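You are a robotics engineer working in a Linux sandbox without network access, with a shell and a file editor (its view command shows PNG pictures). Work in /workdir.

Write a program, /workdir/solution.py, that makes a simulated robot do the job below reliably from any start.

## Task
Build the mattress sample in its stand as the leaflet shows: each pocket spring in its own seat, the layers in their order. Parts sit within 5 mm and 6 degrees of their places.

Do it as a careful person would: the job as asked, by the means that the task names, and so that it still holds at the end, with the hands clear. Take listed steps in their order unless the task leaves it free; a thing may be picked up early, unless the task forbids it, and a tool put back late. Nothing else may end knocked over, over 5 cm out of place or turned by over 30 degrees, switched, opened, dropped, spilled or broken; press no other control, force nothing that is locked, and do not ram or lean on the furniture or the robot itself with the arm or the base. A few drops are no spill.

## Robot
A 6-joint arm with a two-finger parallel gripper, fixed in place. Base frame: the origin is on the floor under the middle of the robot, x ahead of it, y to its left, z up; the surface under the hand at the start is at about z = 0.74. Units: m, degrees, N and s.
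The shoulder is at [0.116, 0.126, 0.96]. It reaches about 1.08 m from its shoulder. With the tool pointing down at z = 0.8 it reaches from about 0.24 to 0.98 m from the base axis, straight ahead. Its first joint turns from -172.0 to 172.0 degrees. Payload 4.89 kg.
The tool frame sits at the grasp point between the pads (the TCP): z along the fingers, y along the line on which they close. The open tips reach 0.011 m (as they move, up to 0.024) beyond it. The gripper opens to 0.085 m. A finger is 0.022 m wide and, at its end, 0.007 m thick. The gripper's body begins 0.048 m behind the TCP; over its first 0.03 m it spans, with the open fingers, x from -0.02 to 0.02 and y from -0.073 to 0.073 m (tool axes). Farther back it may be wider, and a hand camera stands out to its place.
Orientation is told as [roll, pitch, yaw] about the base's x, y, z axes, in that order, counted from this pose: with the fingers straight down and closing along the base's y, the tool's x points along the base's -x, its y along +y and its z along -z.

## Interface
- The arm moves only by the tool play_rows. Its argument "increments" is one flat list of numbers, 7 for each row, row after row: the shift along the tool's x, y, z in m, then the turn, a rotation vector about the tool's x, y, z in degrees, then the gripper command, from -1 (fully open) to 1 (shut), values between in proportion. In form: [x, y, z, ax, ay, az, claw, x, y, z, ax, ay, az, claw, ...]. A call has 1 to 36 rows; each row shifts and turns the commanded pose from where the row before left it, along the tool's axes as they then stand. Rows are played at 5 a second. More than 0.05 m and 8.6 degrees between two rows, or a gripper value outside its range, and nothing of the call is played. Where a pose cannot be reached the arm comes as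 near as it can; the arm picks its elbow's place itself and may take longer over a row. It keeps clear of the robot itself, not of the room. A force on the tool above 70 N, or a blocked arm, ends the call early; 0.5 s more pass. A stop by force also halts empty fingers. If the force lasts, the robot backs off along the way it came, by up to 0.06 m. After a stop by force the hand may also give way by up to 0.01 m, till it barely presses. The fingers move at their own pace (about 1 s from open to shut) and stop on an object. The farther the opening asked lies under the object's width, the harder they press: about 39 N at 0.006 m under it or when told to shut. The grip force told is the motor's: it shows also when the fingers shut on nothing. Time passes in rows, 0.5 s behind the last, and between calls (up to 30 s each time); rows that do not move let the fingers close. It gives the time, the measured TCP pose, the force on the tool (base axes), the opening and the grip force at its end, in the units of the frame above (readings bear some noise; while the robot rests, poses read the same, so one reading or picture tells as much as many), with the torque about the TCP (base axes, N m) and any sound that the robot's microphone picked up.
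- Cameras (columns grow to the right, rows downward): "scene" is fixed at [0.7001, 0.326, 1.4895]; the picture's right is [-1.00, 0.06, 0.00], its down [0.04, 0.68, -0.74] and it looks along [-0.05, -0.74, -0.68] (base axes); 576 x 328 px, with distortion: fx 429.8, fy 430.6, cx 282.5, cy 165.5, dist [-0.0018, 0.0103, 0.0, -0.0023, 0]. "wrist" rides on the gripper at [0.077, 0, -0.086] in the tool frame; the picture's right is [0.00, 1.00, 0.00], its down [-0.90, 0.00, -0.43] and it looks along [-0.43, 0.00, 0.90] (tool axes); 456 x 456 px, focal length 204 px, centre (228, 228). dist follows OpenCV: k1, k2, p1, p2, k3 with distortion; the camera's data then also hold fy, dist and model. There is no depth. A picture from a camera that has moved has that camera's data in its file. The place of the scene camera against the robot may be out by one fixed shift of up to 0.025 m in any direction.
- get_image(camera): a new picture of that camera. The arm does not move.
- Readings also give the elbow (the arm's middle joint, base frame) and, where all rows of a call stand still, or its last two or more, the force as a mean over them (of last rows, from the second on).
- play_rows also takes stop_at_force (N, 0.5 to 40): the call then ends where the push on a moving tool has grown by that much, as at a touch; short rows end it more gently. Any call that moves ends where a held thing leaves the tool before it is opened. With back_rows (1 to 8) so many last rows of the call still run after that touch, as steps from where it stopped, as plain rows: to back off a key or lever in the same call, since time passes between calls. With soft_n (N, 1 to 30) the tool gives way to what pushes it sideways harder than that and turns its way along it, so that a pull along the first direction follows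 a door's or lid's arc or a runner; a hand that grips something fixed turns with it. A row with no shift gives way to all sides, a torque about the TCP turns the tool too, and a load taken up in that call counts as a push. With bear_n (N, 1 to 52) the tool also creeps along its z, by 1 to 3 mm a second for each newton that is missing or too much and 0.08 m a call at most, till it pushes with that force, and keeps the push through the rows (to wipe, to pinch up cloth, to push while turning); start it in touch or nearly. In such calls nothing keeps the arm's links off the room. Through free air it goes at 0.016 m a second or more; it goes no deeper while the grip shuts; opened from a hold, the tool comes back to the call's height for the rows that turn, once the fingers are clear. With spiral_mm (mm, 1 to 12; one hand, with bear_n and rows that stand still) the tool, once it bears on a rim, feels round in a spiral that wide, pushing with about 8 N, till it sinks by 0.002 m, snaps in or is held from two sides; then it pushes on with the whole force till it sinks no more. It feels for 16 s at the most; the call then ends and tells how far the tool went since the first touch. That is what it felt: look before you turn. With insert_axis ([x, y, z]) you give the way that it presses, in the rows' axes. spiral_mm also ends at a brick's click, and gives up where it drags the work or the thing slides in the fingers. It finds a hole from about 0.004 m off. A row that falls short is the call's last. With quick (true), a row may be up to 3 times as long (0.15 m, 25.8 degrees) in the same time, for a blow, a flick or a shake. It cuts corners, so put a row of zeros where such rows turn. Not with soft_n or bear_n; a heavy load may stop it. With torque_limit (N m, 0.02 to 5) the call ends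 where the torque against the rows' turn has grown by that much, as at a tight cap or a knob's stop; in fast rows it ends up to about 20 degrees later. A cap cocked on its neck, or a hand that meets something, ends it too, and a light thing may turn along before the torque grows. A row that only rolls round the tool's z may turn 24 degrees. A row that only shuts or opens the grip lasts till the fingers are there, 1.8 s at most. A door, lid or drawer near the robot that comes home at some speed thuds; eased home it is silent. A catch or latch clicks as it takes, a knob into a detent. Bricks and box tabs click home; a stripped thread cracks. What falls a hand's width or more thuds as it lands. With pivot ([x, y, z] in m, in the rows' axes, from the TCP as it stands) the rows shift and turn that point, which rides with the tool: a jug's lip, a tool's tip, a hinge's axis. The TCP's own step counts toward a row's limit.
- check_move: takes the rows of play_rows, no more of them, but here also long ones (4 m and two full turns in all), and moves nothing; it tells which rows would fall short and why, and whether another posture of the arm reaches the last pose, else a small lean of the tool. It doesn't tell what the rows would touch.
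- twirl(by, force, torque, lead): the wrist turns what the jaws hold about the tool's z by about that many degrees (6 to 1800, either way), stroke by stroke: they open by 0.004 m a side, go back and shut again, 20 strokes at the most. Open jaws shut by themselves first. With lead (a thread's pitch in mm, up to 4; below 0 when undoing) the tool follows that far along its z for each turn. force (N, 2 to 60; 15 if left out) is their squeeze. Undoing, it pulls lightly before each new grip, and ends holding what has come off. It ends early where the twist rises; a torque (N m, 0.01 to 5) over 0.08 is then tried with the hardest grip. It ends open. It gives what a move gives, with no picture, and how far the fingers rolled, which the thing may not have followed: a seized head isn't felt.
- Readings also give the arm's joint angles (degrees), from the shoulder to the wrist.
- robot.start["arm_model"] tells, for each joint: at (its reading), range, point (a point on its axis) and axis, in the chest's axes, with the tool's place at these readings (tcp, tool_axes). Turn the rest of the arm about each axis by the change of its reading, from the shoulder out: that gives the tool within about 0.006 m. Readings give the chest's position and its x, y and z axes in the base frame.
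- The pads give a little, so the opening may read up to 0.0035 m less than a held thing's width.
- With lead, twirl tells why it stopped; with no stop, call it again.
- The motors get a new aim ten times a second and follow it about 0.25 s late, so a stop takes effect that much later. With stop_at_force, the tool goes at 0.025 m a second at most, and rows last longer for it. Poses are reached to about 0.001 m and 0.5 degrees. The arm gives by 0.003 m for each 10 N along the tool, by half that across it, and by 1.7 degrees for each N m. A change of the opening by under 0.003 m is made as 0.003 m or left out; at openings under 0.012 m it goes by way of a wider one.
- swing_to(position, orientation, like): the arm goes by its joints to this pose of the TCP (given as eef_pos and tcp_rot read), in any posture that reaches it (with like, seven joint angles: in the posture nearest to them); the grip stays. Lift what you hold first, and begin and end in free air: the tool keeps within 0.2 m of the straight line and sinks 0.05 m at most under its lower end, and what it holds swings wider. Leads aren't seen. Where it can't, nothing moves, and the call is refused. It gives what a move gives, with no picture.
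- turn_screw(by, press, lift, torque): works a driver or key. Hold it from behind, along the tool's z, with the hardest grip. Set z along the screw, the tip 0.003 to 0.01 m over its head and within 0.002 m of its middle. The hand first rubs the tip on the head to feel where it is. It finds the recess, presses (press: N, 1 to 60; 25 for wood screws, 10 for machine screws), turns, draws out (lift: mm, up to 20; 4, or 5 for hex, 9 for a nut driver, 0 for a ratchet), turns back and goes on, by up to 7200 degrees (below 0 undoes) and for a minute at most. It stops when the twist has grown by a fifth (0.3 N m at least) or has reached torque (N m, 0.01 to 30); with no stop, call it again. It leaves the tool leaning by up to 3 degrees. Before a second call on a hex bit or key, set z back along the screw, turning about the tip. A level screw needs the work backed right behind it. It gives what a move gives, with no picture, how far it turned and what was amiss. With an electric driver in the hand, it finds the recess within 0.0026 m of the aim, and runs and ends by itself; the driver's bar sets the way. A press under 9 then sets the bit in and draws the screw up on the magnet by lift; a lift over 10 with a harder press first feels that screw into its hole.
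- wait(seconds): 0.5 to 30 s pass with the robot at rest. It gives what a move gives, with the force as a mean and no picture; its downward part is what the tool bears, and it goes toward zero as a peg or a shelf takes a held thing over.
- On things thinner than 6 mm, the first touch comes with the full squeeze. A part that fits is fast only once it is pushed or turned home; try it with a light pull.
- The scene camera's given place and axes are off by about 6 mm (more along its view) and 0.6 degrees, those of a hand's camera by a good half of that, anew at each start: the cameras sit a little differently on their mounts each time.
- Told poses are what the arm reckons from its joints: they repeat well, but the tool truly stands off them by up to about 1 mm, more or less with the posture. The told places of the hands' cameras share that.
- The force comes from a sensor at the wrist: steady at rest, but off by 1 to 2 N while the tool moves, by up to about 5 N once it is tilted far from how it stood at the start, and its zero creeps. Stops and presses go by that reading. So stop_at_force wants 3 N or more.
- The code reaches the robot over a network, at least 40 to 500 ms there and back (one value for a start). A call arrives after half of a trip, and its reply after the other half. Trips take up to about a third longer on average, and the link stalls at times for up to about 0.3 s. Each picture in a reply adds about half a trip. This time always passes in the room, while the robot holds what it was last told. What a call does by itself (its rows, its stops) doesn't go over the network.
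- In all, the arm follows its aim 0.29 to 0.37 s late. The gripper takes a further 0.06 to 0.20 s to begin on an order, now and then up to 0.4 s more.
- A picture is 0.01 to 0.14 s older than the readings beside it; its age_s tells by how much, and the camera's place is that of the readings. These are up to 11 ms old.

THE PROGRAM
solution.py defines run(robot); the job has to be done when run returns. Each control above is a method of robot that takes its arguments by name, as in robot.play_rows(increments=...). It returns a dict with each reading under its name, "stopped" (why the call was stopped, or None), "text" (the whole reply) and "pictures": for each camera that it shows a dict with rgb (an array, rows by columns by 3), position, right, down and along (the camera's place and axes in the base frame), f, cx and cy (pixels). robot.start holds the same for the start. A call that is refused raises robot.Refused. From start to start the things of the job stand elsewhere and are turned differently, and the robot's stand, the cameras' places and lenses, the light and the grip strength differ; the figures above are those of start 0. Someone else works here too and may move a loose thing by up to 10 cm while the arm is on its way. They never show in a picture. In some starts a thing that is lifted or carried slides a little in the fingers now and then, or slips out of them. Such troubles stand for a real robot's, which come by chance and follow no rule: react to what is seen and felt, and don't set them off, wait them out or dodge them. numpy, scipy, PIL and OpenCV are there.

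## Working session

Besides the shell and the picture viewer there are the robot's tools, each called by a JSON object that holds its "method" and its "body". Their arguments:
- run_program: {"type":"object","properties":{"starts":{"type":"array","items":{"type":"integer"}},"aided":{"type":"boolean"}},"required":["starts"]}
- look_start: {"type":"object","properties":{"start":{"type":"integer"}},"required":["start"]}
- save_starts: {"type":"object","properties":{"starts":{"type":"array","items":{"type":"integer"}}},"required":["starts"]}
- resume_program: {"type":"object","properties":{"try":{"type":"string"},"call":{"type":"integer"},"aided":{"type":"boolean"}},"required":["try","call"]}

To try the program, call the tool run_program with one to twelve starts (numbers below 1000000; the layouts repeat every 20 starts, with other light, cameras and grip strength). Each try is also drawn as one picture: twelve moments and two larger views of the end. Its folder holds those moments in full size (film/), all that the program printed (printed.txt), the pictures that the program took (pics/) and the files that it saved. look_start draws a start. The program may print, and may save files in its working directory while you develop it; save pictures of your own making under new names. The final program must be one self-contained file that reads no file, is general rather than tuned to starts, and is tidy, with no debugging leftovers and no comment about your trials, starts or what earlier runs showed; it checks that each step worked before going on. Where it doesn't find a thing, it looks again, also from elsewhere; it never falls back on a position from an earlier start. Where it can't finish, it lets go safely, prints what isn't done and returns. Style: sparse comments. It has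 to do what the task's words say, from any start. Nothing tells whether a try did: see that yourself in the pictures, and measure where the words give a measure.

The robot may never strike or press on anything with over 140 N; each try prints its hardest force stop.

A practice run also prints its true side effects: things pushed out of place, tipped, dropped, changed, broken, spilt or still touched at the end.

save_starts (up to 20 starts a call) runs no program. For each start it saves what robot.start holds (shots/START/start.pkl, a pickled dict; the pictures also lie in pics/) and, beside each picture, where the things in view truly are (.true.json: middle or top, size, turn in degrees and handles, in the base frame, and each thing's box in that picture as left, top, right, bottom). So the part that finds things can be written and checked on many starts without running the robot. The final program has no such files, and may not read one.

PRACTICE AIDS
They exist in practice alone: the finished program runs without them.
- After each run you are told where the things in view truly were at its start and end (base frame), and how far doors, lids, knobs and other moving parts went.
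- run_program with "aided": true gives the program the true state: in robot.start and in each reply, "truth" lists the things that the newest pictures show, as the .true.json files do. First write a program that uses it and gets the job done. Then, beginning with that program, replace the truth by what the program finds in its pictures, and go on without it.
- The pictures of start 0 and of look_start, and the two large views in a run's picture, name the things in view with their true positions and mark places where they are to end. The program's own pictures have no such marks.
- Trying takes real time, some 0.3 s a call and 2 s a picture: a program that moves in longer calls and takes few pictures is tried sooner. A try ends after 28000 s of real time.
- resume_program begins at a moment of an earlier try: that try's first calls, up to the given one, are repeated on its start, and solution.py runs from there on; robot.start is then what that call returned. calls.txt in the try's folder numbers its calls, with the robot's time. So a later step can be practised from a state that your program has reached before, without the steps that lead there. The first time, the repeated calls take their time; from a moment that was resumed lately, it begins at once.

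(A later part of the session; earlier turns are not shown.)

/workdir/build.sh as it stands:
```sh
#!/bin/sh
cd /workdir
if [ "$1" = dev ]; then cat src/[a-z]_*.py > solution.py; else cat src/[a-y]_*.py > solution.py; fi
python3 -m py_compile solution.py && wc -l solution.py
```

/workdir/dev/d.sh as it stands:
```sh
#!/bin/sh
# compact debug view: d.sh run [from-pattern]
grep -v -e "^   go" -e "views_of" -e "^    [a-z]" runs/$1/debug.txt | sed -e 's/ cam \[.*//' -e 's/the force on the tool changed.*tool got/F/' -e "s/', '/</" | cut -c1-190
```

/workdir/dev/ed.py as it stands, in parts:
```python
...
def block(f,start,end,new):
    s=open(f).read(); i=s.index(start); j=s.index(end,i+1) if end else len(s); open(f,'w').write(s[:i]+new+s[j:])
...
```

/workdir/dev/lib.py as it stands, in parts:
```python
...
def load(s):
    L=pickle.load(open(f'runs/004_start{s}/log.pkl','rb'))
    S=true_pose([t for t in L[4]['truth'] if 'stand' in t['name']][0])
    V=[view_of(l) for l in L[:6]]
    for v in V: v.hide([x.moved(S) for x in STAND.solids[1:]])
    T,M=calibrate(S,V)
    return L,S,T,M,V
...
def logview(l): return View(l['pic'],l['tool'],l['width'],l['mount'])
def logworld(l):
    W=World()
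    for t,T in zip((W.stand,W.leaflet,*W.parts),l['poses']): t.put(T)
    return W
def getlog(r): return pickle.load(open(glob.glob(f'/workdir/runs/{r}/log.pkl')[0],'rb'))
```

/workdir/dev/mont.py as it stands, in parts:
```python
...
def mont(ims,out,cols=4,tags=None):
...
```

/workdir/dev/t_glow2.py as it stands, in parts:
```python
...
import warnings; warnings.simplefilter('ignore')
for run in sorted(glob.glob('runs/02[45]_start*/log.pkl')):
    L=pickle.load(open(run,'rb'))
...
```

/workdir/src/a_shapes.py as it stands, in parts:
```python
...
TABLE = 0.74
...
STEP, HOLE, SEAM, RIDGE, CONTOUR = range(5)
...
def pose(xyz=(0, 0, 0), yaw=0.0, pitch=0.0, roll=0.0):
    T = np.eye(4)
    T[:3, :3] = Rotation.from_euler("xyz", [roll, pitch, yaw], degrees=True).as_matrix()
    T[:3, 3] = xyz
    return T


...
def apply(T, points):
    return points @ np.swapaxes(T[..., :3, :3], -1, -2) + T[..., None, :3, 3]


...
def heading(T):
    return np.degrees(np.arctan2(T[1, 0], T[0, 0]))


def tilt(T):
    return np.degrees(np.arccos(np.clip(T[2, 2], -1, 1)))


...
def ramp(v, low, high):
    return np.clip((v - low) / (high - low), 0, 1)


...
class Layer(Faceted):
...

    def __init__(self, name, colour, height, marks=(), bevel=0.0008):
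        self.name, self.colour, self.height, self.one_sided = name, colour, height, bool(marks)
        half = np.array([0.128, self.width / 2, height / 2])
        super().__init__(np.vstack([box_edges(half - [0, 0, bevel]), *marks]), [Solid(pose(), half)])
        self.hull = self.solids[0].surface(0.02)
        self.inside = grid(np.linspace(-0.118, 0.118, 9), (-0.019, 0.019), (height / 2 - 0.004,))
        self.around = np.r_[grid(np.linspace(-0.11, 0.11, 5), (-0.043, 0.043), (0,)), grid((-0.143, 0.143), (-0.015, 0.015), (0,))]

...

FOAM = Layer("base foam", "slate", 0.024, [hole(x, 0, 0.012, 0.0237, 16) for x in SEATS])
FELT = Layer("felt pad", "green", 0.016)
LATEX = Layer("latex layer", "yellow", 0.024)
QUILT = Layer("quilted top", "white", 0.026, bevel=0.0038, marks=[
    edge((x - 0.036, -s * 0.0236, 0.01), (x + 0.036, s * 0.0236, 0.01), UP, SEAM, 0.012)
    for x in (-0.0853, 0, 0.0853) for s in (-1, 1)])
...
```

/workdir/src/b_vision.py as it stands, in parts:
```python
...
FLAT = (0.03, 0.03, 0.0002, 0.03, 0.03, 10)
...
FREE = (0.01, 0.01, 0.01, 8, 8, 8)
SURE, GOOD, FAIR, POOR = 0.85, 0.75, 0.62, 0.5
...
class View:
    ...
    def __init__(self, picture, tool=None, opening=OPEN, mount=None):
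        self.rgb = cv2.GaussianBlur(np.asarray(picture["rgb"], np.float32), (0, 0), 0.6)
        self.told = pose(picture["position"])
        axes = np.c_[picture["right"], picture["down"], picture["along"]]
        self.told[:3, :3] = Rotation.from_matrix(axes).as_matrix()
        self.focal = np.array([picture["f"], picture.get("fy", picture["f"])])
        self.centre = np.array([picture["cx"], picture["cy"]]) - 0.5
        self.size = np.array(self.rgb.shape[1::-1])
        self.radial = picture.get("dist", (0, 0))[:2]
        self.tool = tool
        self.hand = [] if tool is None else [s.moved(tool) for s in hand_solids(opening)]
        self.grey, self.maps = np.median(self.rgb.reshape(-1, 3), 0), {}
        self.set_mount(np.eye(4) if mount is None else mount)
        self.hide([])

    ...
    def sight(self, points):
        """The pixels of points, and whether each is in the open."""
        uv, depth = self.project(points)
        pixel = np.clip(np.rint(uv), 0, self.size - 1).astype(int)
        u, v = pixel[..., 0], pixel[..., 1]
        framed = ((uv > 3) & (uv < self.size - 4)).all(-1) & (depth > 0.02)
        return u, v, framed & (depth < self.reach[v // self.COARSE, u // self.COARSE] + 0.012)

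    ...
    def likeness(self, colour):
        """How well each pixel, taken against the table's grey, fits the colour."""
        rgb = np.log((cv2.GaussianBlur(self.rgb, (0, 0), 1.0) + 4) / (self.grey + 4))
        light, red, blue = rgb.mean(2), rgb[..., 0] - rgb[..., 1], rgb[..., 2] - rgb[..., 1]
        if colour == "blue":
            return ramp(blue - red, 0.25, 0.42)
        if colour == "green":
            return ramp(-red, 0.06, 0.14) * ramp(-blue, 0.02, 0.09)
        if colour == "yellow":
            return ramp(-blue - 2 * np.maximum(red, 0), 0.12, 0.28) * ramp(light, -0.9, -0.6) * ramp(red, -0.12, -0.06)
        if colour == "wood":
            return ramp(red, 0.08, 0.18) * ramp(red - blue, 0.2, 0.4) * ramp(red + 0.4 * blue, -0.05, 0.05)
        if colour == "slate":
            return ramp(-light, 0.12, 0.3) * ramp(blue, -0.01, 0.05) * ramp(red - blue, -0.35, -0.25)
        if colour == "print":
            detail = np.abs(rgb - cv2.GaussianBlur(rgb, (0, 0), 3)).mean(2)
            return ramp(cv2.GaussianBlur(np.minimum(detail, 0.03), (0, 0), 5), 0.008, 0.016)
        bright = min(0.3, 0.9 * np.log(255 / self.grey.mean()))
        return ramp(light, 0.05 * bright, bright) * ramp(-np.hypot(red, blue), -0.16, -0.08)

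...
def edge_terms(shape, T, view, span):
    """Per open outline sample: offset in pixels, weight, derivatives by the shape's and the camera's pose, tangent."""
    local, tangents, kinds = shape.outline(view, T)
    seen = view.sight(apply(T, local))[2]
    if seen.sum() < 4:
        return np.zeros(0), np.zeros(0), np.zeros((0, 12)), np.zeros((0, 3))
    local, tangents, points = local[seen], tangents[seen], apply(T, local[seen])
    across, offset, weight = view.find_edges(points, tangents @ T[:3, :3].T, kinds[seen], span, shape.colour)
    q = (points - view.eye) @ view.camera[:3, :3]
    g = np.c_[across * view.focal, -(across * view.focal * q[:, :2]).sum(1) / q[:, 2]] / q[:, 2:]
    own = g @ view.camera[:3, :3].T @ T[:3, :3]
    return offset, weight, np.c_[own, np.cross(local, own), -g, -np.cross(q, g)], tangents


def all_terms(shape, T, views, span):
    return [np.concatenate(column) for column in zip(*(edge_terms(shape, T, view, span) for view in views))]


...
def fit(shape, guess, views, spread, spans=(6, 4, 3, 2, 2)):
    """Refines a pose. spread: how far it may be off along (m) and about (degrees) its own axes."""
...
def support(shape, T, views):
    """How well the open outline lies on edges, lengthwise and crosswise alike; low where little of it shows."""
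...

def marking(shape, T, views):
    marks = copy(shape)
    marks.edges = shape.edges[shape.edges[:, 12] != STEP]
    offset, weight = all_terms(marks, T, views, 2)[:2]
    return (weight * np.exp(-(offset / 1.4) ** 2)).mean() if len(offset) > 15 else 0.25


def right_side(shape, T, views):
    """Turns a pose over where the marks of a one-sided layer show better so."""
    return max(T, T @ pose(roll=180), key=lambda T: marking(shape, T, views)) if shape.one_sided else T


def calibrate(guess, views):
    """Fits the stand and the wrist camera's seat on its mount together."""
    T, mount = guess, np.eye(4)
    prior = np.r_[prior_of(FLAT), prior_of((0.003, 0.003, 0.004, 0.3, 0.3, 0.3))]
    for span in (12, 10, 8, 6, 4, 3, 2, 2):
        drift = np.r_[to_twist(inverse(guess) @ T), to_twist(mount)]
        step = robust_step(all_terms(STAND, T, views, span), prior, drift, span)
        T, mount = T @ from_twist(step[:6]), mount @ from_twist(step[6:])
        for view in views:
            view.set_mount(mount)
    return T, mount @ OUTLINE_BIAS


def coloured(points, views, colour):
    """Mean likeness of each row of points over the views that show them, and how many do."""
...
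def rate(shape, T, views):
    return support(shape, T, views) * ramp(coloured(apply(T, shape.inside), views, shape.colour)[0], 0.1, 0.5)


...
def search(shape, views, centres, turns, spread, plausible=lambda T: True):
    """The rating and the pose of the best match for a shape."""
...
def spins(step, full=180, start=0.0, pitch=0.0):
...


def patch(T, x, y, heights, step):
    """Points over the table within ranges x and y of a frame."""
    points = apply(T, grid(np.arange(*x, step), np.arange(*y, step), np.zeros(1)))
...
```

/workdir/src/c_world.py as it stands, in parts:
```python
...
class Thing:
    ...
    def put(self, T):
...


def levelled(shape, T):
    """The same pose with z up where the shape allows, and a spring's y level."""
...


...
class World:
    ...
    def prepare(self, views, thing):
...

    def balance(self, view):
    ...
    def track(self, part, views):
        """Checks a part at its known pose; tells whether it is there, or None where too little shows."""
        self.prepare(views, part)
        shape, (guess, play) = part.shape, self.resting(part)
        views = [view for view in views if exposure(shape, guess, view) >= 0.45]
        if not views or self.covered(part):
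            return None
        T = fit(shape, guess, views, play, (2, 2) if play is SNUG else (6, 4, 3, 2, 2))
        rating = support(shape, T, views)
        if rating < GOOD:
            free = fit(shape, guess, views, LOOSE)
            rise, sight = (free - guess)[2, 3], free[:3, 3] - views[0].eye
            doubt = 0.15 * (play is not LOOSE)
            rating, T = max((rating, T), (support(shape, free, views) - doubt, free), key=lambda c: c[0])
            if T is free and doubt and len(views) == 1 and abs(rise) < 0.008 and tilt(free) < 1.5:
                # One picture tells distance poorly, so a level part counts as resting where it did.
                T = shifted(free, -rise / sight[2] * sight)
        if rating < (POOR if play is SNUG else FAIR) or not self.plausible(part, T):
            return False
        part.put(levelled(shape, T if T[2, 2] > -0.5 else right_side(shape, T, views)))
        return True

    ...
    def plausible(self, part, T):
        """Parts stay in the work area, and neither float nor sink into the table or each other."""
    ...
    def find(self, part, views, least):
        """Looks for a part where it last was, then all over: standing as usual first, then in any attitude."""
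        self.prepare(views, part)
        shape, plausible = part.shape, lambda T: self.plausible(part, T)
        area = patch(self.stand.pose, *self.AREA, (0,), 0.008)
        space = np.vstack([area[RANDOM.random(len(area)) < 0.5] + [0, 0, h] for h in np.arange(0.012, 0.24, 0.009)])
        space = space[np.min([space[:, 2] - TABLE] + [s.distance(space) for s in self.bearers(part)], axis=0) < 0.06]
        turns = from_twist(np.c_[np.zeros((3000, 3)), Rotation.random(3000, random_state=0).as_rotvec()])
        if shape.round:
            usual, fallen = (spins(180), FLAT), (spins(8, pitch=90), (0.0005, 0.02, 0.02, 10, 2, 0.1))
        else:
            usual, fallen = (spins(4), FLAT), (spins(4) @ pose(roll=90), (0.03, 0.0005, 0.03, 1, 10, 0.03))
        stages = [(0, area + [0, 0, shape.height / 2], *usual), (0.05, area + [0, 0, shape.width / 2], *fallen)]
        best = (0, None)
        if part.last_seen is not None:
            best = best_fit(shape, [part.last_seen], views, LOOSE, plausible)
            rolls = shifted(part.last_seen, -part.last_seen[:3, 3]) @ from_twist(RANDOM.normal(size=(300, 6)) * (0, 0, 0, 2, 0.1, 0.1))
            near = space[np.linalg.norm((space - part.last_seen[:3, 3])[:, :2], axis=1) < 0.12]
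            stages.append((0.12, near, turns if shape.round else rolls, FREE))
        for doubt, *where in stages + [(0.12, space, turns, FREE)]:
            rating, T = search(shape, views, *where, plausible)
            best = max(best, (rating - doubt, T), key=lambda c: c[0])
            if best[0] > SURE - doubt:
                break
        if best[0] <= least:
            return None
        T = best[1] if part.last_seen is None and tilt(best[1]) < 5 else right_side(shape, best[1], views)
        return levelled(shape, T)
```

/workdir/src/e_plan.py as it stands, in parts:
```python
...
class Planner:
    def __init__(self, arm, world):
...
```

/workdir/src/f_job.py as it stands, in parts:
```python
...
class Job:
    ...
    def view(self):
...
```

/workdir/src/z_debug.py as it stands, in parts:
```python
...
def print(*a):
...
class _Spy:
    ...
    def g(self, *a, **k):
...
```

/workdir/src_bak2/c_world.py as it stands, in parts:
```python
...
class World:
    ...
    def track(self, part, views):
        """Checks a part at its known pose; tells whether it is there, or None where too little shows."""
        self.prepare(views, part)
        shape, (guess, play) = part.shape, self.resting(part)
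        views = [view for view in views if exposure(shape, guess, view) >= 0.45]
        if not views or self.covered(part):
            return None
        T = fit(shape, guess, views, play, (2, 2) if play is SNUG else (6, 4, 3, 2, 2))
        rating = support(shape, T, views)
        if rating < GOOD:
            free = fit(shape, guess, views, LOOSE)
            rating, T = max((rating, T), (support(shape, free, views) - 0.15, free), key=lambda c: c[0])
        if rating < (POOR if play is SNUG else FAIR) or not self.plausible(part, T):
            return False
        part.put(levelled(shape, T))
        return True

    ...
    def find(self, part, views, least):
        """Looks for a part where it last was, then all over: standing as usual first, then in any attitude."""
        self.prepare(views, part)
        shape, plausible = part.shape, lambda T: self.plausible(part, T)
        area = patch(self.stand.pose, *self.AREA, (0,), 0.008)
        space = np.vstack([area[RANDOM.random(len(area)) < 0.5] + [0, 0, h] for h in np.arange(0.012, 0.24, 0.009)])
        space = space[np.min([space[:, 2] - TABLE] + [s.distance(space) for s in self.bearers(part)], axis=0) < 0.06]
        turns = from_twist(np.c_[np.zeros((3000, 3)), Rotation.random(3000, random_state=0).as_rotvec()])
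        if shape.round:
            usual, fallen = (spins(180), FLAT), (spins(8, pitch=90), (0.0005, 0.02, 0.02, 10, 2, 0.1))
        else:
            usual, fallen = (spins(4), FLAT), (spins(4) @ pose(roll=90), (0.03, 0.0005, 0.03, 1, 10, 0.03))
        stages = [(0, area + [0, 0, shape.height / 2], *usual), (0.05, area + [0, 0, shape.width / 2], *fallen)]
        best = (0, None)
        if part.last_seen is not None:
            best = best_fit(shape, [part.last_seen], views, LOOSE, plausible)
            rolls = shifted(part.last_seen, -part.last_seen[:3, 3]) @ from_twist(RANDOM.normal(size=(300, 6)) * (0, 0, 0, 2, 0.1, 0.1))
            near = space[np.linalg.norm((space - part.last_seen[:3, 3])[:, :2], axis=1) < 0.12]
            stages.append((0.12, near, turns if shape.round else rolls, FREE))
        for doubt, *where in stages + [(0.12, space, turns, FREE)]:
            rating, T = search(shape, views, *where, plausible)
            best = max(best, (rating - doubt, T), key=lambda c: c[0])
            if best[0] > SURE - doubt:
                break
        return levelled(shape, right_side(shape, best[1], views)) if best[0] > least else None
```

{"method": "run_program", "body": {"starts": [34,22], "aided": true}}

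```text
start 34: the program ran to its end; ended at 682 s after 331 calls; force stops 0; side effects: none; picture: runs/028_start34/film.png
truly, at the start (base frame, m): base foam middle [0.439, -0.615, 0.752], turned -82.0 degrees; pocket spring middle [0.2, -0.712, 0.79], turned 165.0 degrees; pocket spring middle [0.099, -0.764, 0.79], turned 162.0 degrees; pocket spring middle [0.215, -0.796, 0.79], turned 16.0 degrees; pocket spring middle [0.013, -0.732, 0.79], turned 107.0 degrees; felt pad middle [-0.318, -0.692, 0.748], turned -175.0 degrees; latex layer middle [0.31, -0.631, 0.752], turned -91.0 degrees; quilted top middle [-0.118, -0.542, 0.753], turned -87.0 degrees; leaflet middle [0.069, -0.957, 0.873], turned 177.0 degrees; sample stand middle [0.1, -0.57, 0.831], turned 180.0 degrees
truly, at the end (base frame, m): base foam middle [0.1, -0.57, 0.774], turned 180.0 degrees; pocket spring middle [0.182, -0.57, 0.83], turned -117.0 degrees; pocket spring middle [0.128, -0.57, 0.83], turned 163.0 degrees; pocket spring middle [0.074, -0.57, 0.83], turned 1.0 degrees; pocket spring middle [0.02, -0.57, 0.83], turned 106.0 degrees; felt pad middle [0.1, -0.571, 0.888], turned 0.0 degrees; latex layer middle [0.1, -0.571, 0.908], turned 180.0 degrees; quilted top middle [0.1, -0.57, 0.933], turned 180.0 degrees; sample stand middle [0.1, -0.57, 0.831], turned 180.0 degrees
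Taking stock again: the white spring is not where it was seen.
Taking stock again: the quilted top is not where it was seen.
The sample is built.

start 22: the program ran to its end; ended at 1353 s after 660 calls; force stops 0; side effects: none; picture: runs/028_start22/film.png
truly, at the start (base frame, m): base foam middle [0.778, -0.239, 0.752], turned -49.0 degrees; pocket spring middle [0.639, -0.5, 0.79], turned 91.0 degrees; pocket spring middle [0.72, -0.459, 0.79], turned -167.0 degrees; pocket spring middle [0.57, -0.659, 0.79], turned -118.0 degrees; pocket spring middle [0.672, -0.603, 0.79], turned -73.0 degrees; felt pad middle [0.235, -0.652, 0.748], turned -59.0 degrees; latex layer middle [0.74, -0.35, 0.752], turned -41.0 degrees; quilted top middle [0.349, -0.603, 0.753], turned -47.0 degrees
truly, at the end (base frame, m): base foam middle [0.51, -0.439, 0.774], turned -135.0 degrees; pocket spring middle [0.568, -0.381, 0.83], turned 90.0 degrees; pocket spring middle [0.529, -0.419, 0.83], turned -167.0 degrees; pocket spring middle [0.492, -0.458, 0.83], turned -118.0 degrees; pocket spring middle [0.452, -0.496, 0.83], turned -88.0 degrees; felt pad middle [0.51, -0.439, 0.888], turned 45.0 degrees; latex layer middle [0.51, -0.438, 0.908], turned -135.0 degrees; quilted top middle [0.54, -0.627, 0.753], turned -137.0 degrees; leaflet middle [0.829, -0.66, 0.873], turned -133.0 degrees; sample stand middle [0.509, -0.438, 0.831], turned -135.0 degrees
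Taking stock again: the base foam slipped out of the fingers.
Taking stock again: the quilted top is not where it was seen.
Taking stock again: the hand met something on its way down to the felt pad.
Taking stock again: no part of the next step can be taken.
Taking stock again: no part of the next step can be taken.
Taking stock again: no part of the next step can be taken.
Taking stock again: no part of the next step can be taken.
Taking stock again: no part of the next step can be taken.
Taking stock again: no part of the next step can be taken.
Taking stock again: no part of the next step can be taken.
Taking stock again: no part of the next step can be taken.
tion.py", line 1591, in print
    if _TROUBLES[0] > LIMIT: raise RuntimeError("too many troubles")
                             ^^^^^^^^^^^^^^^^^^^^^^^^^^^^^^^^^^^^^^^
RuntimeError: too many troubles
```

```bash
cd /workdir && dev/d.sh 028_start22 | grep -E "MOVE|PUSH|PRINT|INJECT|quilt|find|look<hover" | cut -c1-150 | sed -n '9,75p'; echo; dev/d.sh 028_start34 | grep -B4 -A2 -E "PRINT Tak" | cut -c1-150;  dev/d.sh 028_start34 | grep -E "MOVE|INJ|quilt" | tail -14 | cut -c1-150
```

```text
   find white spring 5 [1.6, 230.4, 50.8] yaw 48.8 tilt 0.1 0.88 err [0.5, 0.3, -0.1] tilt 0
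INJECT flip
MOVE base foam None tool in part [110.0, -0.0, -12.8] lean 50 
 pic 6 call 23 t 56.2 ['look<hover'] z 0.838 w 0.0723 f 0.1
   find base foam 5 [-191.2, -149.0, 11.5] yaw -179.8 tilt 178.6 0.96 err [-0.3, 1.1, -1.6] tilt 180
MOVE base foam None tool in part [-110.0, 0.0, -12.8] lean 50 
 pic 14 call 54 t 125.2 ['look<hover'] z 0.839 w 0.0729 f 0.1
PRINT Taking stock again: the base foam slipped out of the fingers.
   find base foam 5 [-42.4, -149.4, 12.8] yaw -179.8 tilt 179.9 0.87 err [-0.0, 0.8, -0.5] tilt 180
MOVE base foam None tool in part [-110.0, 0.0, -10.5] lean 60 
 pic 21 call 81 t 182.8 ['look<hover'] z 0.838 w 0.072 f 0.0
   find base foam 5 [-98.7, -157.4, 12.6] yaw -175.0 tilt 0.1 0.92 err [0.3, 1.2, -0.6] tilt 0
MOVE base foam (0, 0) tool in part [0.0, 0.0, 12.9] lean 0 
 pic 29 call 112 t 247.8 ['look<hover'] z 0.840 w 0.0717 f 0.0
MOVE white spring (1, 0) tool in part [-0.0, 0.0, 30.0] lean 0 
 pic 34 call 134 t 291.8 ['look<hover'] z 0.895 w 0.0723 f 0.2
MOVE blue spring (1, 1) tool in part [0.0, 0.0, 30.0] lean 0 
 pic 40 call 156 t 329.2 ['look<hover'] z 0.894 w 0.0729 f 0.1
MOVE blue spring (1, 2) tool in part [0.0, 0.0, 30.0] lean 0 
 pic 46 call 178 t 366.3 ['look<hover'] z 0.896 w 0.072 f 0.1
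MOVE white spring (1, 3) tool in part [0.0, 0.0, 30.0] lean 0 
 pic 52 call 200 t 407.3 ['look<hover'] z 0.895 w 0.0717 f 0.1
MOVE felt pad (2, 0) tool in part [25.0, 0.0, 16.9] lean 0 
 pic 58 call 222 t 447.6 ['look<hover'] z 0.839 w 0.0723 f 0.1
   track quilted top False [229.3, 2.6, 14.1] yaw -92.2 tilt 0.1 0.30 err [-0.4, 0.6, -0.4] tilt 0
PRINT Taking stock again: the quilted top is not where it was seen.
   find quilted top 5 [230.0, 2.7, 12.9] yaw -92.2 tilt 2.3 0.68 err [0.2, 0.8, -1.6] tilt 0
MOVE felt pad (2, 0) tool in part [-0.0, -0.0, 19.0] lean 15 
 pic 64 call 242 t 493.2 ['look<hover'] z 0.841 w 0.0723 f 0.1
   track quilted top True [230.7, 2.0, 14.4] yaw -92.1 tilt 0.1 0.81 err [0.9, 0.1, -0.1] tilt 0
PRINT Taking stock again: the hand met something on its way down to the felt pad.
   find felt pad 5 [330.7, 17.0, 8.5] yaw -105.1 tilt 0.1 0.90 err [-0.1, 0.0, -1.1] tilt 0
MOVE felt pad (2, 0) tool in part [-25.0, -0.0, 16.9] lean 0 
 pic 70 call 264 t 541.8 ['look<hover'] z 0.840 w 0.0723 f 0.1
   track quilted top True [231.0, 3.1, 14.4] yaw -92.2 tilt 0.1 0.85 err [1.3, 1.1, -0.1] tilt 0
MOVE latex layer (3, 0) tool in part [25.0, -0.0, 12.9] lean 0 
 pic 75 call 286 t 584.5 ['look<hover'] z 0.839 w 0.0729 f 0.0
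INJECT flip
MOVE quilted top None tool in part [110.0, 0.0, -9.5] lean 60 
 pic 80 call 308 t 628.8 ['look<hover'] z 0.837 w 0.0723 f 0.1
   track quilted top True [229.8, 3.5, 16.1] yaw -92.2 tilt 179.5 0.76 err [0.0, 1.5, 1.6] tilt 0
MOVE quilted top None tool in part [110.0, 0.0, -11.8] lean 51 
 pic 81 call 311 t 631.8 ['look<hover'] z 0.840 w 0.0723 f 0.0
   track quilted top True [229.5, 3.4, 14.9] yaw -92.2 tilt 179.7 0.93 err [-0.2, 1.3, 0.4] tilt 0
   find quilted top 5 None False 
   find quilted top 6 None False 
   find quilted top 11 None False 
PRINT Taking stock again: no part of the next step can be taken.
   find quilted top 5 None False 
   find quilted top 6 None False 
   find quilted top 11 None False 
PRINT Taking stock again: no part of the next step can be taken.
   find quilted top 5 None False 
   find quilted top 6 None False 
   find quilted top 11 None False 
PRINT Taking stock again: no part of the next step can be taken.
   find quilted top 5 None False 
   find quilted top 6 None False 
   find quilted top 11 None False 
PRINT Taking stock again: no part of the next step can be taken.
   find quilted top 5 None False 
   find quilted top 6 None False 
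   find quilted top 11 None False 
PRINT Taking stock again: no part of the next step can be taken.
   find quilted top 5 None False 
   find quilted top 6 None False 
   find quilted top 11 None False 

   track white spring False [-100.2, 142.3, 48.6] yaw 84.4 tilt 0.1 0.08 err [15.3, -83.9, 0.3] tilt 0
   track blue spring True [1.9, 195.0, 48.6] yaw 75.8 tilt 0.1 0.86 err [1.4, 0.7, 0.2] tilt 0
   track blue spring True [-115.7, 226.4, 48.4] yaw 165.7 tilt 0.1 0.96 err [-0.2, 0.1, 0.0] tilt 0
   track latex layer True [-211.2, 61.2, 10.1] yaw -91.5 tilt 0.1 0.97 err [-0.8, -0.1, -0.0] tilt 0
PRINT Taking stock again: the white spring is not where it was seen.
   stand True [99.6, -569.8] 179.91 0.85 exp 0.58
   find white spring 5 [-21.2, 95.1, 49.1] yaw -97.6 tilt 0.1 0.82 err [0.4, -0.0, 0.8] tilt 0
--
INJECT flip
MOVE quilted top None tool in part [-0.0, 0.0, 12.7] lean 46 
 pic 67 call 258 t 520.7 ['look<hover'] z 0.842 w 0.0719 f 0.1
   track quilted top False [217.9, -27.2, 12.5] yaw 92.4 tilt 4.6 0.39 err [0.2, 0.3, 1.1] tilt 0
PRINT Taking stock again: the quilted top is not where it was seen.
   stand True [99.7, -569.9] 179.95 0.85 exp 0.57
   find quilted top 5 [218.7, -27.5, 12.4] yaw 92.7 tilt 175.9 0.83 err [0.9, 0.3, 1.1] tilt 0
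INJECT flip
MOVE quilted top None tool in part [-0.0, 0.0, 12.7] lean 46 
   track quilted top False [217.9, -27.2, 12.5] yaw 92.4 tilt 4.6 0.39 err [0.2, 0.3, 1.1] tilt 0
PRINT Taking stock again: the quilted top is not where it was seen.
   find quilted top 5 [218.7, -27.5, 12.4] yaw 92.7 tilt 175.9 0.83 err [0.9, 0.3, 1.1] tilt 0
INJECT flip
MOVE quilted top None tool in part [0.0, 0.0, 12.7] lean 45 
   track quilted top True [218.5, -26.1, 13.6] yaw 92.8 tilt 2.4 0.75 err [0.7, 1.6, 2.3] tilt 0
   find quilted top 5 [198.2, 149.6, 12.4] yaw 179.5 tilt 176.9 0.82 err [-0.3, -0.8, 0.9] tilt 0
MOVE quilted top None tool in part [-110.0, 0.0, -9.5] lean 59 
   track quilted top True [199.3, 150.0, 12.6] yaw 179.8 tilt 2.3 0.80 err [0.8, -0.4, 1.0] tilt 0
MOVE quilted top (4, 0) tool in part [25.0, 0.0, 11.9] lean 2 
   track quilted top True [199.2, 150.0, 11.7] yaw 179.7 tilt 0.1 0.75 err [0.7, -0.4, 0.1] tilt 0
   track quilted top True [-0.7, -0.3, 193.0] yaw -0.3 tilt 0.1 0.70 err [-0.2, -0.2, 1.8] tilt 0
```

```bash
cd /workdir && cat > /tmp/v.py <<'E'
from dev.lib import *
ims=[];tags=[]
for r,idx in (('028_start22',(58,83,85,87,88)),('028_start34',(67,74,82))):
    L=getlog(r)
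    for i in idx: ims.append(L[i]['pic']['rgb'][:,:,::-1].copy());tags.append(f"{r[-2:]} {i} {L[i]['tag']}")
mont(ims,'pics/w.png',4,tags=tags)
L=getlog('028_start22');print([t for t in L[88]['truth'] if 'quilt' in t['name']], L[88]['poses'][0][:3,3])
E
PYTHONPATH=. python3 /tmp/v.py
```

```text
Traceback (most recent call last):
  File "/tmp/v.py", line 1, in <module>
    from dev.lib import *
  File "/workdir/dev/lib.py", line 2, in <module>
    exec(''.join(open(f).read() for f in sorted(glob.glob('/workdir/src/[a-y]_*.py'))))
    ~~~~^^^^^^^^^^^^^^^^^^^^^^^^^^^^^^^^^^^^^^^^^^^^^^^^^^^^^^^^^^^^^^^^^^^^^^^^^^^^^^^
  File "<string>", line 10, in <module>
ModuleNotFoundError: No module named 'cv2'
```

View /workdir/pics/w.png

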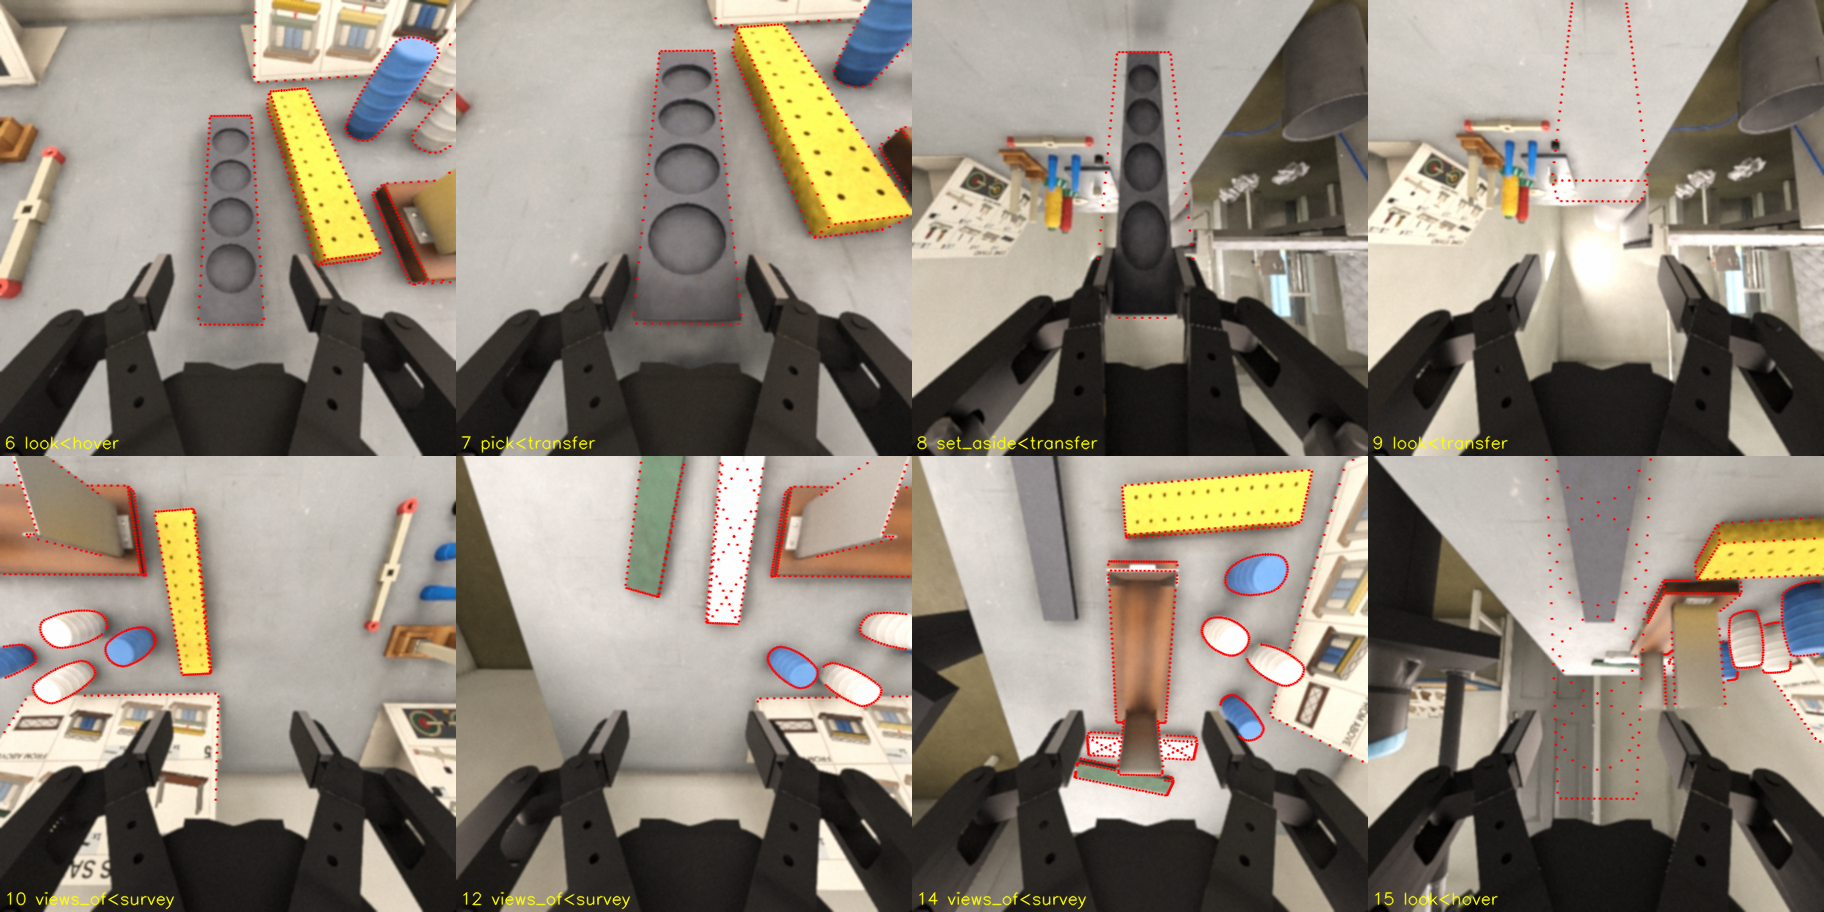

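```bash
cd /workdir && cp /tmp/v.py dev/tmp.py && python3 -m dev.tmp
```

```text
[{'name': 'quilted top', 'centre': [0.54, -0.627, 0.753], 'size': [0.256, 0.056, 0.026], 'yaw': -137.0, 'tilt': 180, 'foot_top_z': [0.74, 0.766]}] [ 0.51 -0.44  0.74]
```

View /workdir/pics/w.png

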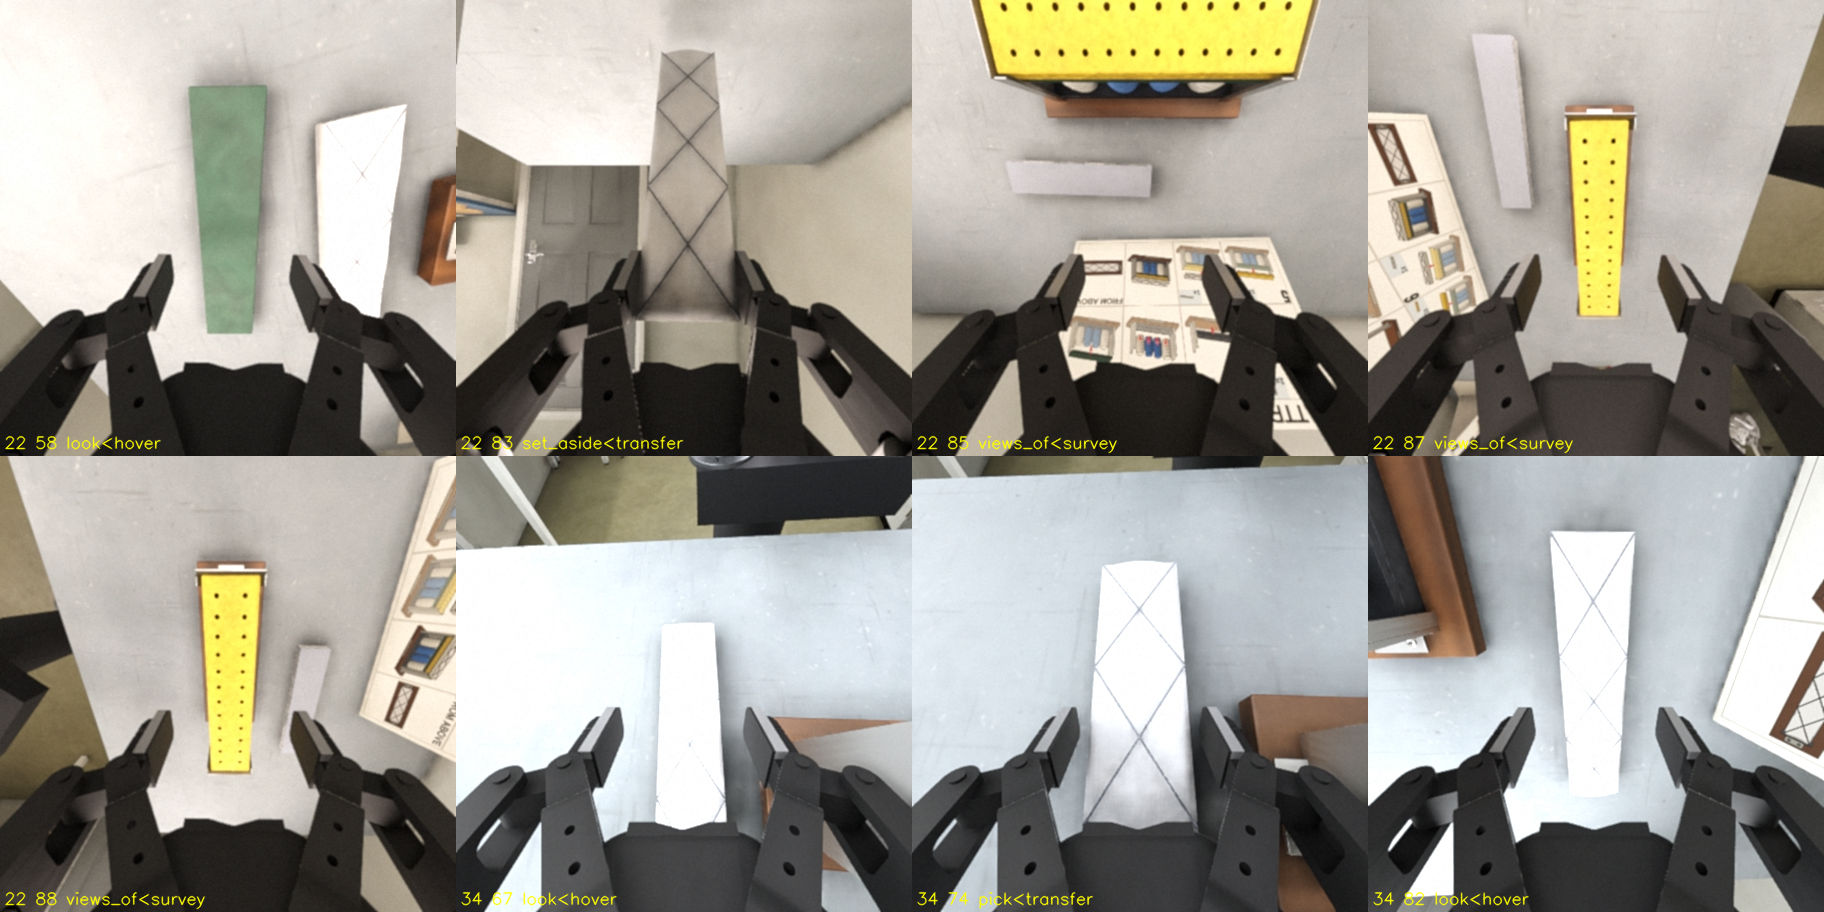

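```bash
cd /workdir && cat > dev/tmp.py <<'E'
from dev.lib import *
L=getlog('028_start22');T=pose([0.54,-0.627,0.753],-137);ims=[]
for i in (84,85,86,87,88,89,90,91):
    v=logview(L[i]);W=logworld(L[i]);W.parts[-1].put(None);W.balance(v)
    rgb = np.log((cv2.GaussianBlur(v.rgb, (0, 0), 2.0) + 4) / (v.grey + 4))
    light, red, blue = rgb.mean(2), rgb[..., 0] - rgb[..., 1], rgb[..., 2] - rgb[..., 1]
    s=''
    for pts in (apply(T,QUILT.inside*[1,.6,1]),patch(W.stand.pose,(-.5,.5),(-.22,.1),(0,),.012)):
        u,w,seen=v.sight(pts)
        if seen.sum()>3: s+=' | '+' '.join(str(np.round(np.percentile(m[w,u][seen],[3,50,97])*100).astype(int)) for m in (light,red,blue))
    print(i,s, support(Layer('q','x',.026,bevel=.0038),fit(Layer('q','x',.026,bevel=.0038),T,[v],FLAT),[v]).__round__(2),support(Layer('q','x',.026),fit(Layer('q','x',.026),T,[v],FLAT),[v]).__round__(2))
    if i in (85,87,88,91): ims.append(np.clip(128+1500*np.dstack([blue,0*blue,red]),0,255).astype('u1'))
mont(ims,'pics/w.png',4)
E
python3 -m dev.tmp
```

```text
84  | [ 7 11 13] [1 1 1] [3 4 4] | [-25   4  10] [-1  0  2] [-1  0  1] 0.76 0.81
85  | [-2  6 14] [0 1 1] [3 3 4] | [-28   2  16] [-1  0  2] [-2  0  1] 0.78 0.76
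86  | [ 0  3 10] [0 1 1] [2 3 4] | [-29   7  16] [-1  0  2] [-2  0  0] 0.68 0.75
87  | [ 6 11 19] [1 1 1] [3 3 4] | [-13   0  13] [-1  0  1] [-1  0  1] 0.87 0.86
88  | [1 5 6] [1 1 1] [3 3 3] | [-17   1  17] [-1  0  1] [-2  0  1] 0.67 0.67
89  | [-3 -1  3] [0 1 1] [2 2 3] | [-20   4  11] [-1  0  1] [-3 -1  0] 0.91 0.96
90  | [0 3 6] [1 1 1] [3 3 4] | [-25   8  17] [0 0 2] [-2  0  0] 0.77 0.79
91  | [0 4 9] [1 1 1] [3 3 4] | [-19   5  11] [-1  0  1] [-2  0  0] 0.81 0.87
```

View /workdir/pics/w.png

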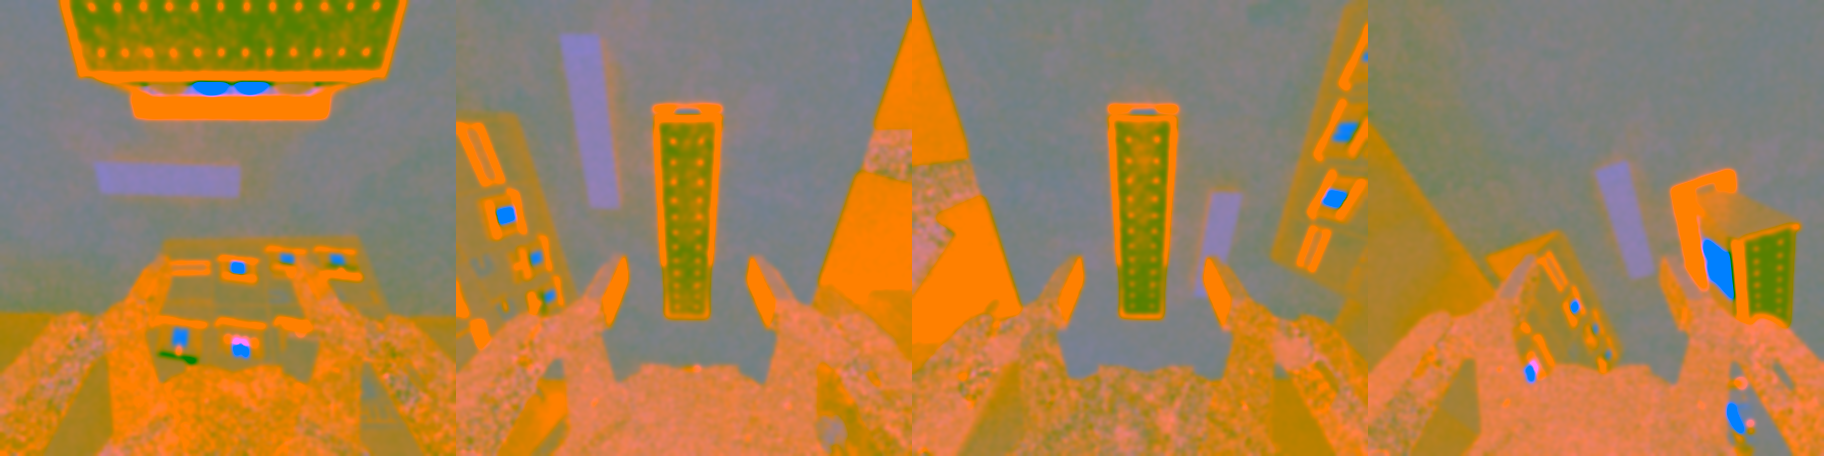

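```bash
cd /workdir && cat > dev/e1.py <<'E'
from dev.ed import *
sub(A,'''    def __init__(self, name, colour, height, marks=(), bevel=0.0008):
        self.name, self.colour, self.height, self.one_sided = name, colour, height, bool(marks)
''','''    def __init__(self, name, colour, height, under=None, marks=(), bevel=0.0008):
        self.name, self.colour, self.height, self.one_sided = name, colour, height, bool(under)
        self.underside = under and Layer(name, under, height)
''')
sub(A,'"slate", 0.024, [hole','"slate", 0.024, "slate", [hole')
sub(A,'"white", 0.026, bevel','"white", 0.026, "lilac", bevel')
sub(B,'''        self.grey, self.maps = np.median(self.rgb.reshape(-1, 3), 0), {}
''','''        self.grey, self.maps = np.median(self.rgb.reshape(-1, 3), 0), {}
        self.burnt = cv2.blur(self.rgb.max(2), (7, 7)) > 243
''')
sub(B,'''        if colour == "print":''','''        if colour == "lilac":
            red, blue = cv2.blur(red, (5, 5)), cv2.blur(blue, (5, 5))
            return ramp(-np.abs(blue - 0.04), -0.034, -0.02) * ramp(red, -0.02, 0) * ramp(-np.abs(light), -0.3, -0.2) * ~self.burnt
        if colour == "print":''')
sub(B,'''    seen = view.sight(apply(T, local))[2]
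    if seen.sum() < 4:''','''    u, v, seen = view.sight(apply(T, local))
    seen &= (kinds != SEAM) | ~view.burnt[v, u]
    if seen.sum() < 4:''')
block(B,'''def marking(shape, T, views):''','''def calibrate''','''def marking(shape, T, views):
    """The evidence that a one-sided layer has its top face where this pose has it."""
    if T[2, 2] > 0.7 and shape.underside.colour != shape.colour:
        return 0.75 - coloured(apply(T, shape.inside), views, shape.underside.colour)[0]
    marks = copy(shape)
    marks.edges = shape.edges[shape.edges[:, 12] != STEP]
    offset, weight = all_terms(marks, T, views, 2)[:2]
    return (weight * np.exp(-(offset / 1.4) ** 2)).mean() if len(offset) > 15 else 0.25


def right_side(shape, T, views):
    return max(T, T @ pose(roll=180), key=lambda T: marking(shape, T, views)) if shape.one_sided else T


''')
sub(C,"part.put(levelled(shape, T if T[2, 2] > -0.5 else right_side(shape, T, views)))","part.put(levelled(shape, T))")
sub(C,'''        if best[0] <= least:
            return None
        T = best[1] if part.last_seen is None and tilt(best[1]) < 5 else right_side(shape, best[1], views)
        return levelled(shape, T)
''','''        return levelled(shape, right_side(shape, best[1], views)) if best[0] > least else None
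''')
sub(C,'''        stages = [(0, area + [0, 0, shape.height / 2], *usual), (0.05, area + [0, 0, shape.width / 2], *fallen)]
''','''        stages = [(0, shape, area + [0, 0, shape.height / 2], *usual), (0.05, shape, area + [0, 0, shape.width / 2], *fallen)]
        if shape.one_sided:
            stages.append((0.05, shape.underside, *stages[0][2:]))
''')
sub(C,"stages.append((0.12, near,","stages.append((0.12, shape, near,")
sub(C,'''        for doubt, *where in stages + [(0.12, space, turns, FREE)]:
            rating, T = search(shape, views, *where, plausible)''','''        for doubt, model, *where in stages + [(0.12, shape, space, turns, FREE)]:
            rating, T = search(model, views, *where, plausible)''')
E
python3 -m dev.e1; cat > dev/tmp.py <<'E'
from dev.lib import *
L=getlog('028_start22')
for a,b in ((84,89),(84,92)):
    W=logworld(L[a]);W.parts[-1].put(None);V=[logview(l) for l in L[a:b]]
    for v in V: W.balance(v)
    t=time.time();T=W.find(W.parts[-1],V,POOR);print(T[:3,3]*1000,tilt(T),heading(T),marking(QUILT,T@pose(roll=180),V),time.time()-t)
for run in sorted(glob.glob('runs/02[45]_start*/log.pkl')):
    L=pickle.load(open(run,'rb'))
    V=[View(l['pic'],l['tool'],l['width'],L[7]['mount']) for l in L[1:6]];W=logworld(L[7]);q=W.parts[-1]
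    for v in V: W.balance(v)
    W.prepare(V,q);T=pose((*q.pose[:2,3],TABLE+.013),heading(q.pose))
    r=search(QUILT.underside,V,patch(W.stand.pose,*W.AREA,(.013,),.008),spins(4),FLAT,lambda T:W.plausible(q,T))[0]
    print(run[14:16],'%.2f %.2f %.2f'%(marking(QUILT,T,V),rate(QUILT,fit(QUILT,T,V,FLAT),V),r),end=' | ')
E
python3 -m dev.tmp
```

```text
[ 539.83 -627.82  752.97] 179.86928995257097 43.513466613310484 -0.25 4.300019025802612
[ 539.93 -627.73  753.03] 179.94748709731613 43.477104606498486 -0.24655788151297986 3.1235618591308594
20 0.75 0.95 0.00 | 21 0.75 0.92 0.00 | 22 0.74 0.86 0.00 | 23 0.74 0.83 0.26 | 24 0.74 0.82 0.01 | 25 0.75 0.83 0.00 | 26 0.75 0.84 0.00 | 27 0.71 0.90 0.00 | 28 0.75 0.83 0.00 | 29 0.75 0.94 0.00 | 30 0.55 0.89 0.01 | 31 0.55 0.88 0.10 | 32 0.71 0.87 0.00 | 33 0.61 0.88 0.12 | 34 0.75 0.77 0.00 | 35 0.73 0.94 0.00 | 36 0.17 0.83 0.69 | 37 0.73 0.88 0.00 | 38 0.75 0.81 0.00 | 39 0.72 0.88 0.00 | 
```

```bash
cd /workdir && cat > dev/e1.py <<'E'
from dev.ed import *
sub(B,'''    if T[2, 2] > 0.7 and shape.underside.colour != shape.colour:
        return 0.75 - coloured(apply(T, shape.inside), views, shape.underside.colour)[0]
''','')
sub(B,'''    return (weight * np.exp(-(offset / 1.4) ** 2)).mean() if len(offset) > 15 else 0.25
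''','''    return (weight * np.exp(-(offset / 1.4) ** 2)).mean() if len(offset) > 15 else 0.2 + 0.01 * T[2, 2]
''')
E
python3 -m dev.e1; python3 -m dev.tmp
```

```text
[ 539.83 -627.82  752.97] 179.86928995257097 43.513466613310484 0.0003470504881917183 3.9232802391052246
[ 539.93 -627.73  753.03] 179.94748709731613 43.477104606498486 0.0003596056421730713 2.8636231422424316
20 0.97 0.95 0.00 | 21 0.93 0.92 0.00 | 22 0.21 0.86 0.00 | 23 0.88 0.83 0.26 | 24 0.78 0.82 0.01 | 25 0.73 0.83 0.00 | 26 0.78 0.84 0.00 | 27 0.96 0.90 0.00 | 28 0.88 0.83 0.00 | 29 0.96 0.94 0.00 | 30 0.95 0.89 0.01 | 31 0.87 0.88 0.10 | 32 0.89 0.87 0.00 | 33 0.79 0.88 0.12 | 34 0.21 0.77 0.00 | 35 0.94 0.94 0.00 | 36 0.86 0.83 0.69 | 37 0.21 0.88 0.00 | 38 0.64 0.81 0.00 | 39 0.92 0.88 0.00 | 
```

```bash
cd /workdir && ./build.sh dev && cat > dev/t_cams.py <<'E'
from dev.lib import *
import os
rows=[]
for d in sorted(glob.glob('shots/*'),key=lambda d:int(d[6:])):
    st=pickle.load(open(d+'/start.pkl','rb'));im=np.asarray(st['pictures']['wrist']['rgb'],np.float32)
    top=im[:250].reshape(-1,3);g=np.percentile(top,60,axis=0)
    grey=im.mean(2);hp=grey-cv2.GaussianBlur(grey,(0,0),1.5);noise=1.48*np.median(np.abs(hp[:250]))
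    gx=np.abs(cv2.Sobel(cv2.GaussianBlur(grey,(0,0),.5),cv2.CV_32F,1,0))[250:340]/8
    g2=np.abs(cv2.Sobel(cv2.GaussianBlur(grey,(0,0),2),cv2.CV_32F,1,0))[250:340]/8
    rows.append([int(d[6:]),g.mean(),100*np.log(g[0]/g[2]),100*np.log(g[1]/np.sqrt(g[0]*g[2])),noise,np.percentile(gx,99)/np.percentile(g2,99),100*(top.min(1)>250).mean(),np.median(im[400:,190:260])])
R=np.array(rows);names='start level warm green noise sharp burnt black'.split()
print(len(R))
for k in range(1,8):
    o=np.argsort(R[:,k]);print(names[k],'median %.1f'%np.median(R[:,k]),'low',[(int(R[i,0]),round(float(R[i,k]),1)) for i in o[:4]],'high',[(int(R[i,0]),round(float(R[i,k]),1)) for i in o[-4:]])
print(R[np.isin(R[:,0],(22,34,36,37))])
E
```

```text
1690 solution.py
```

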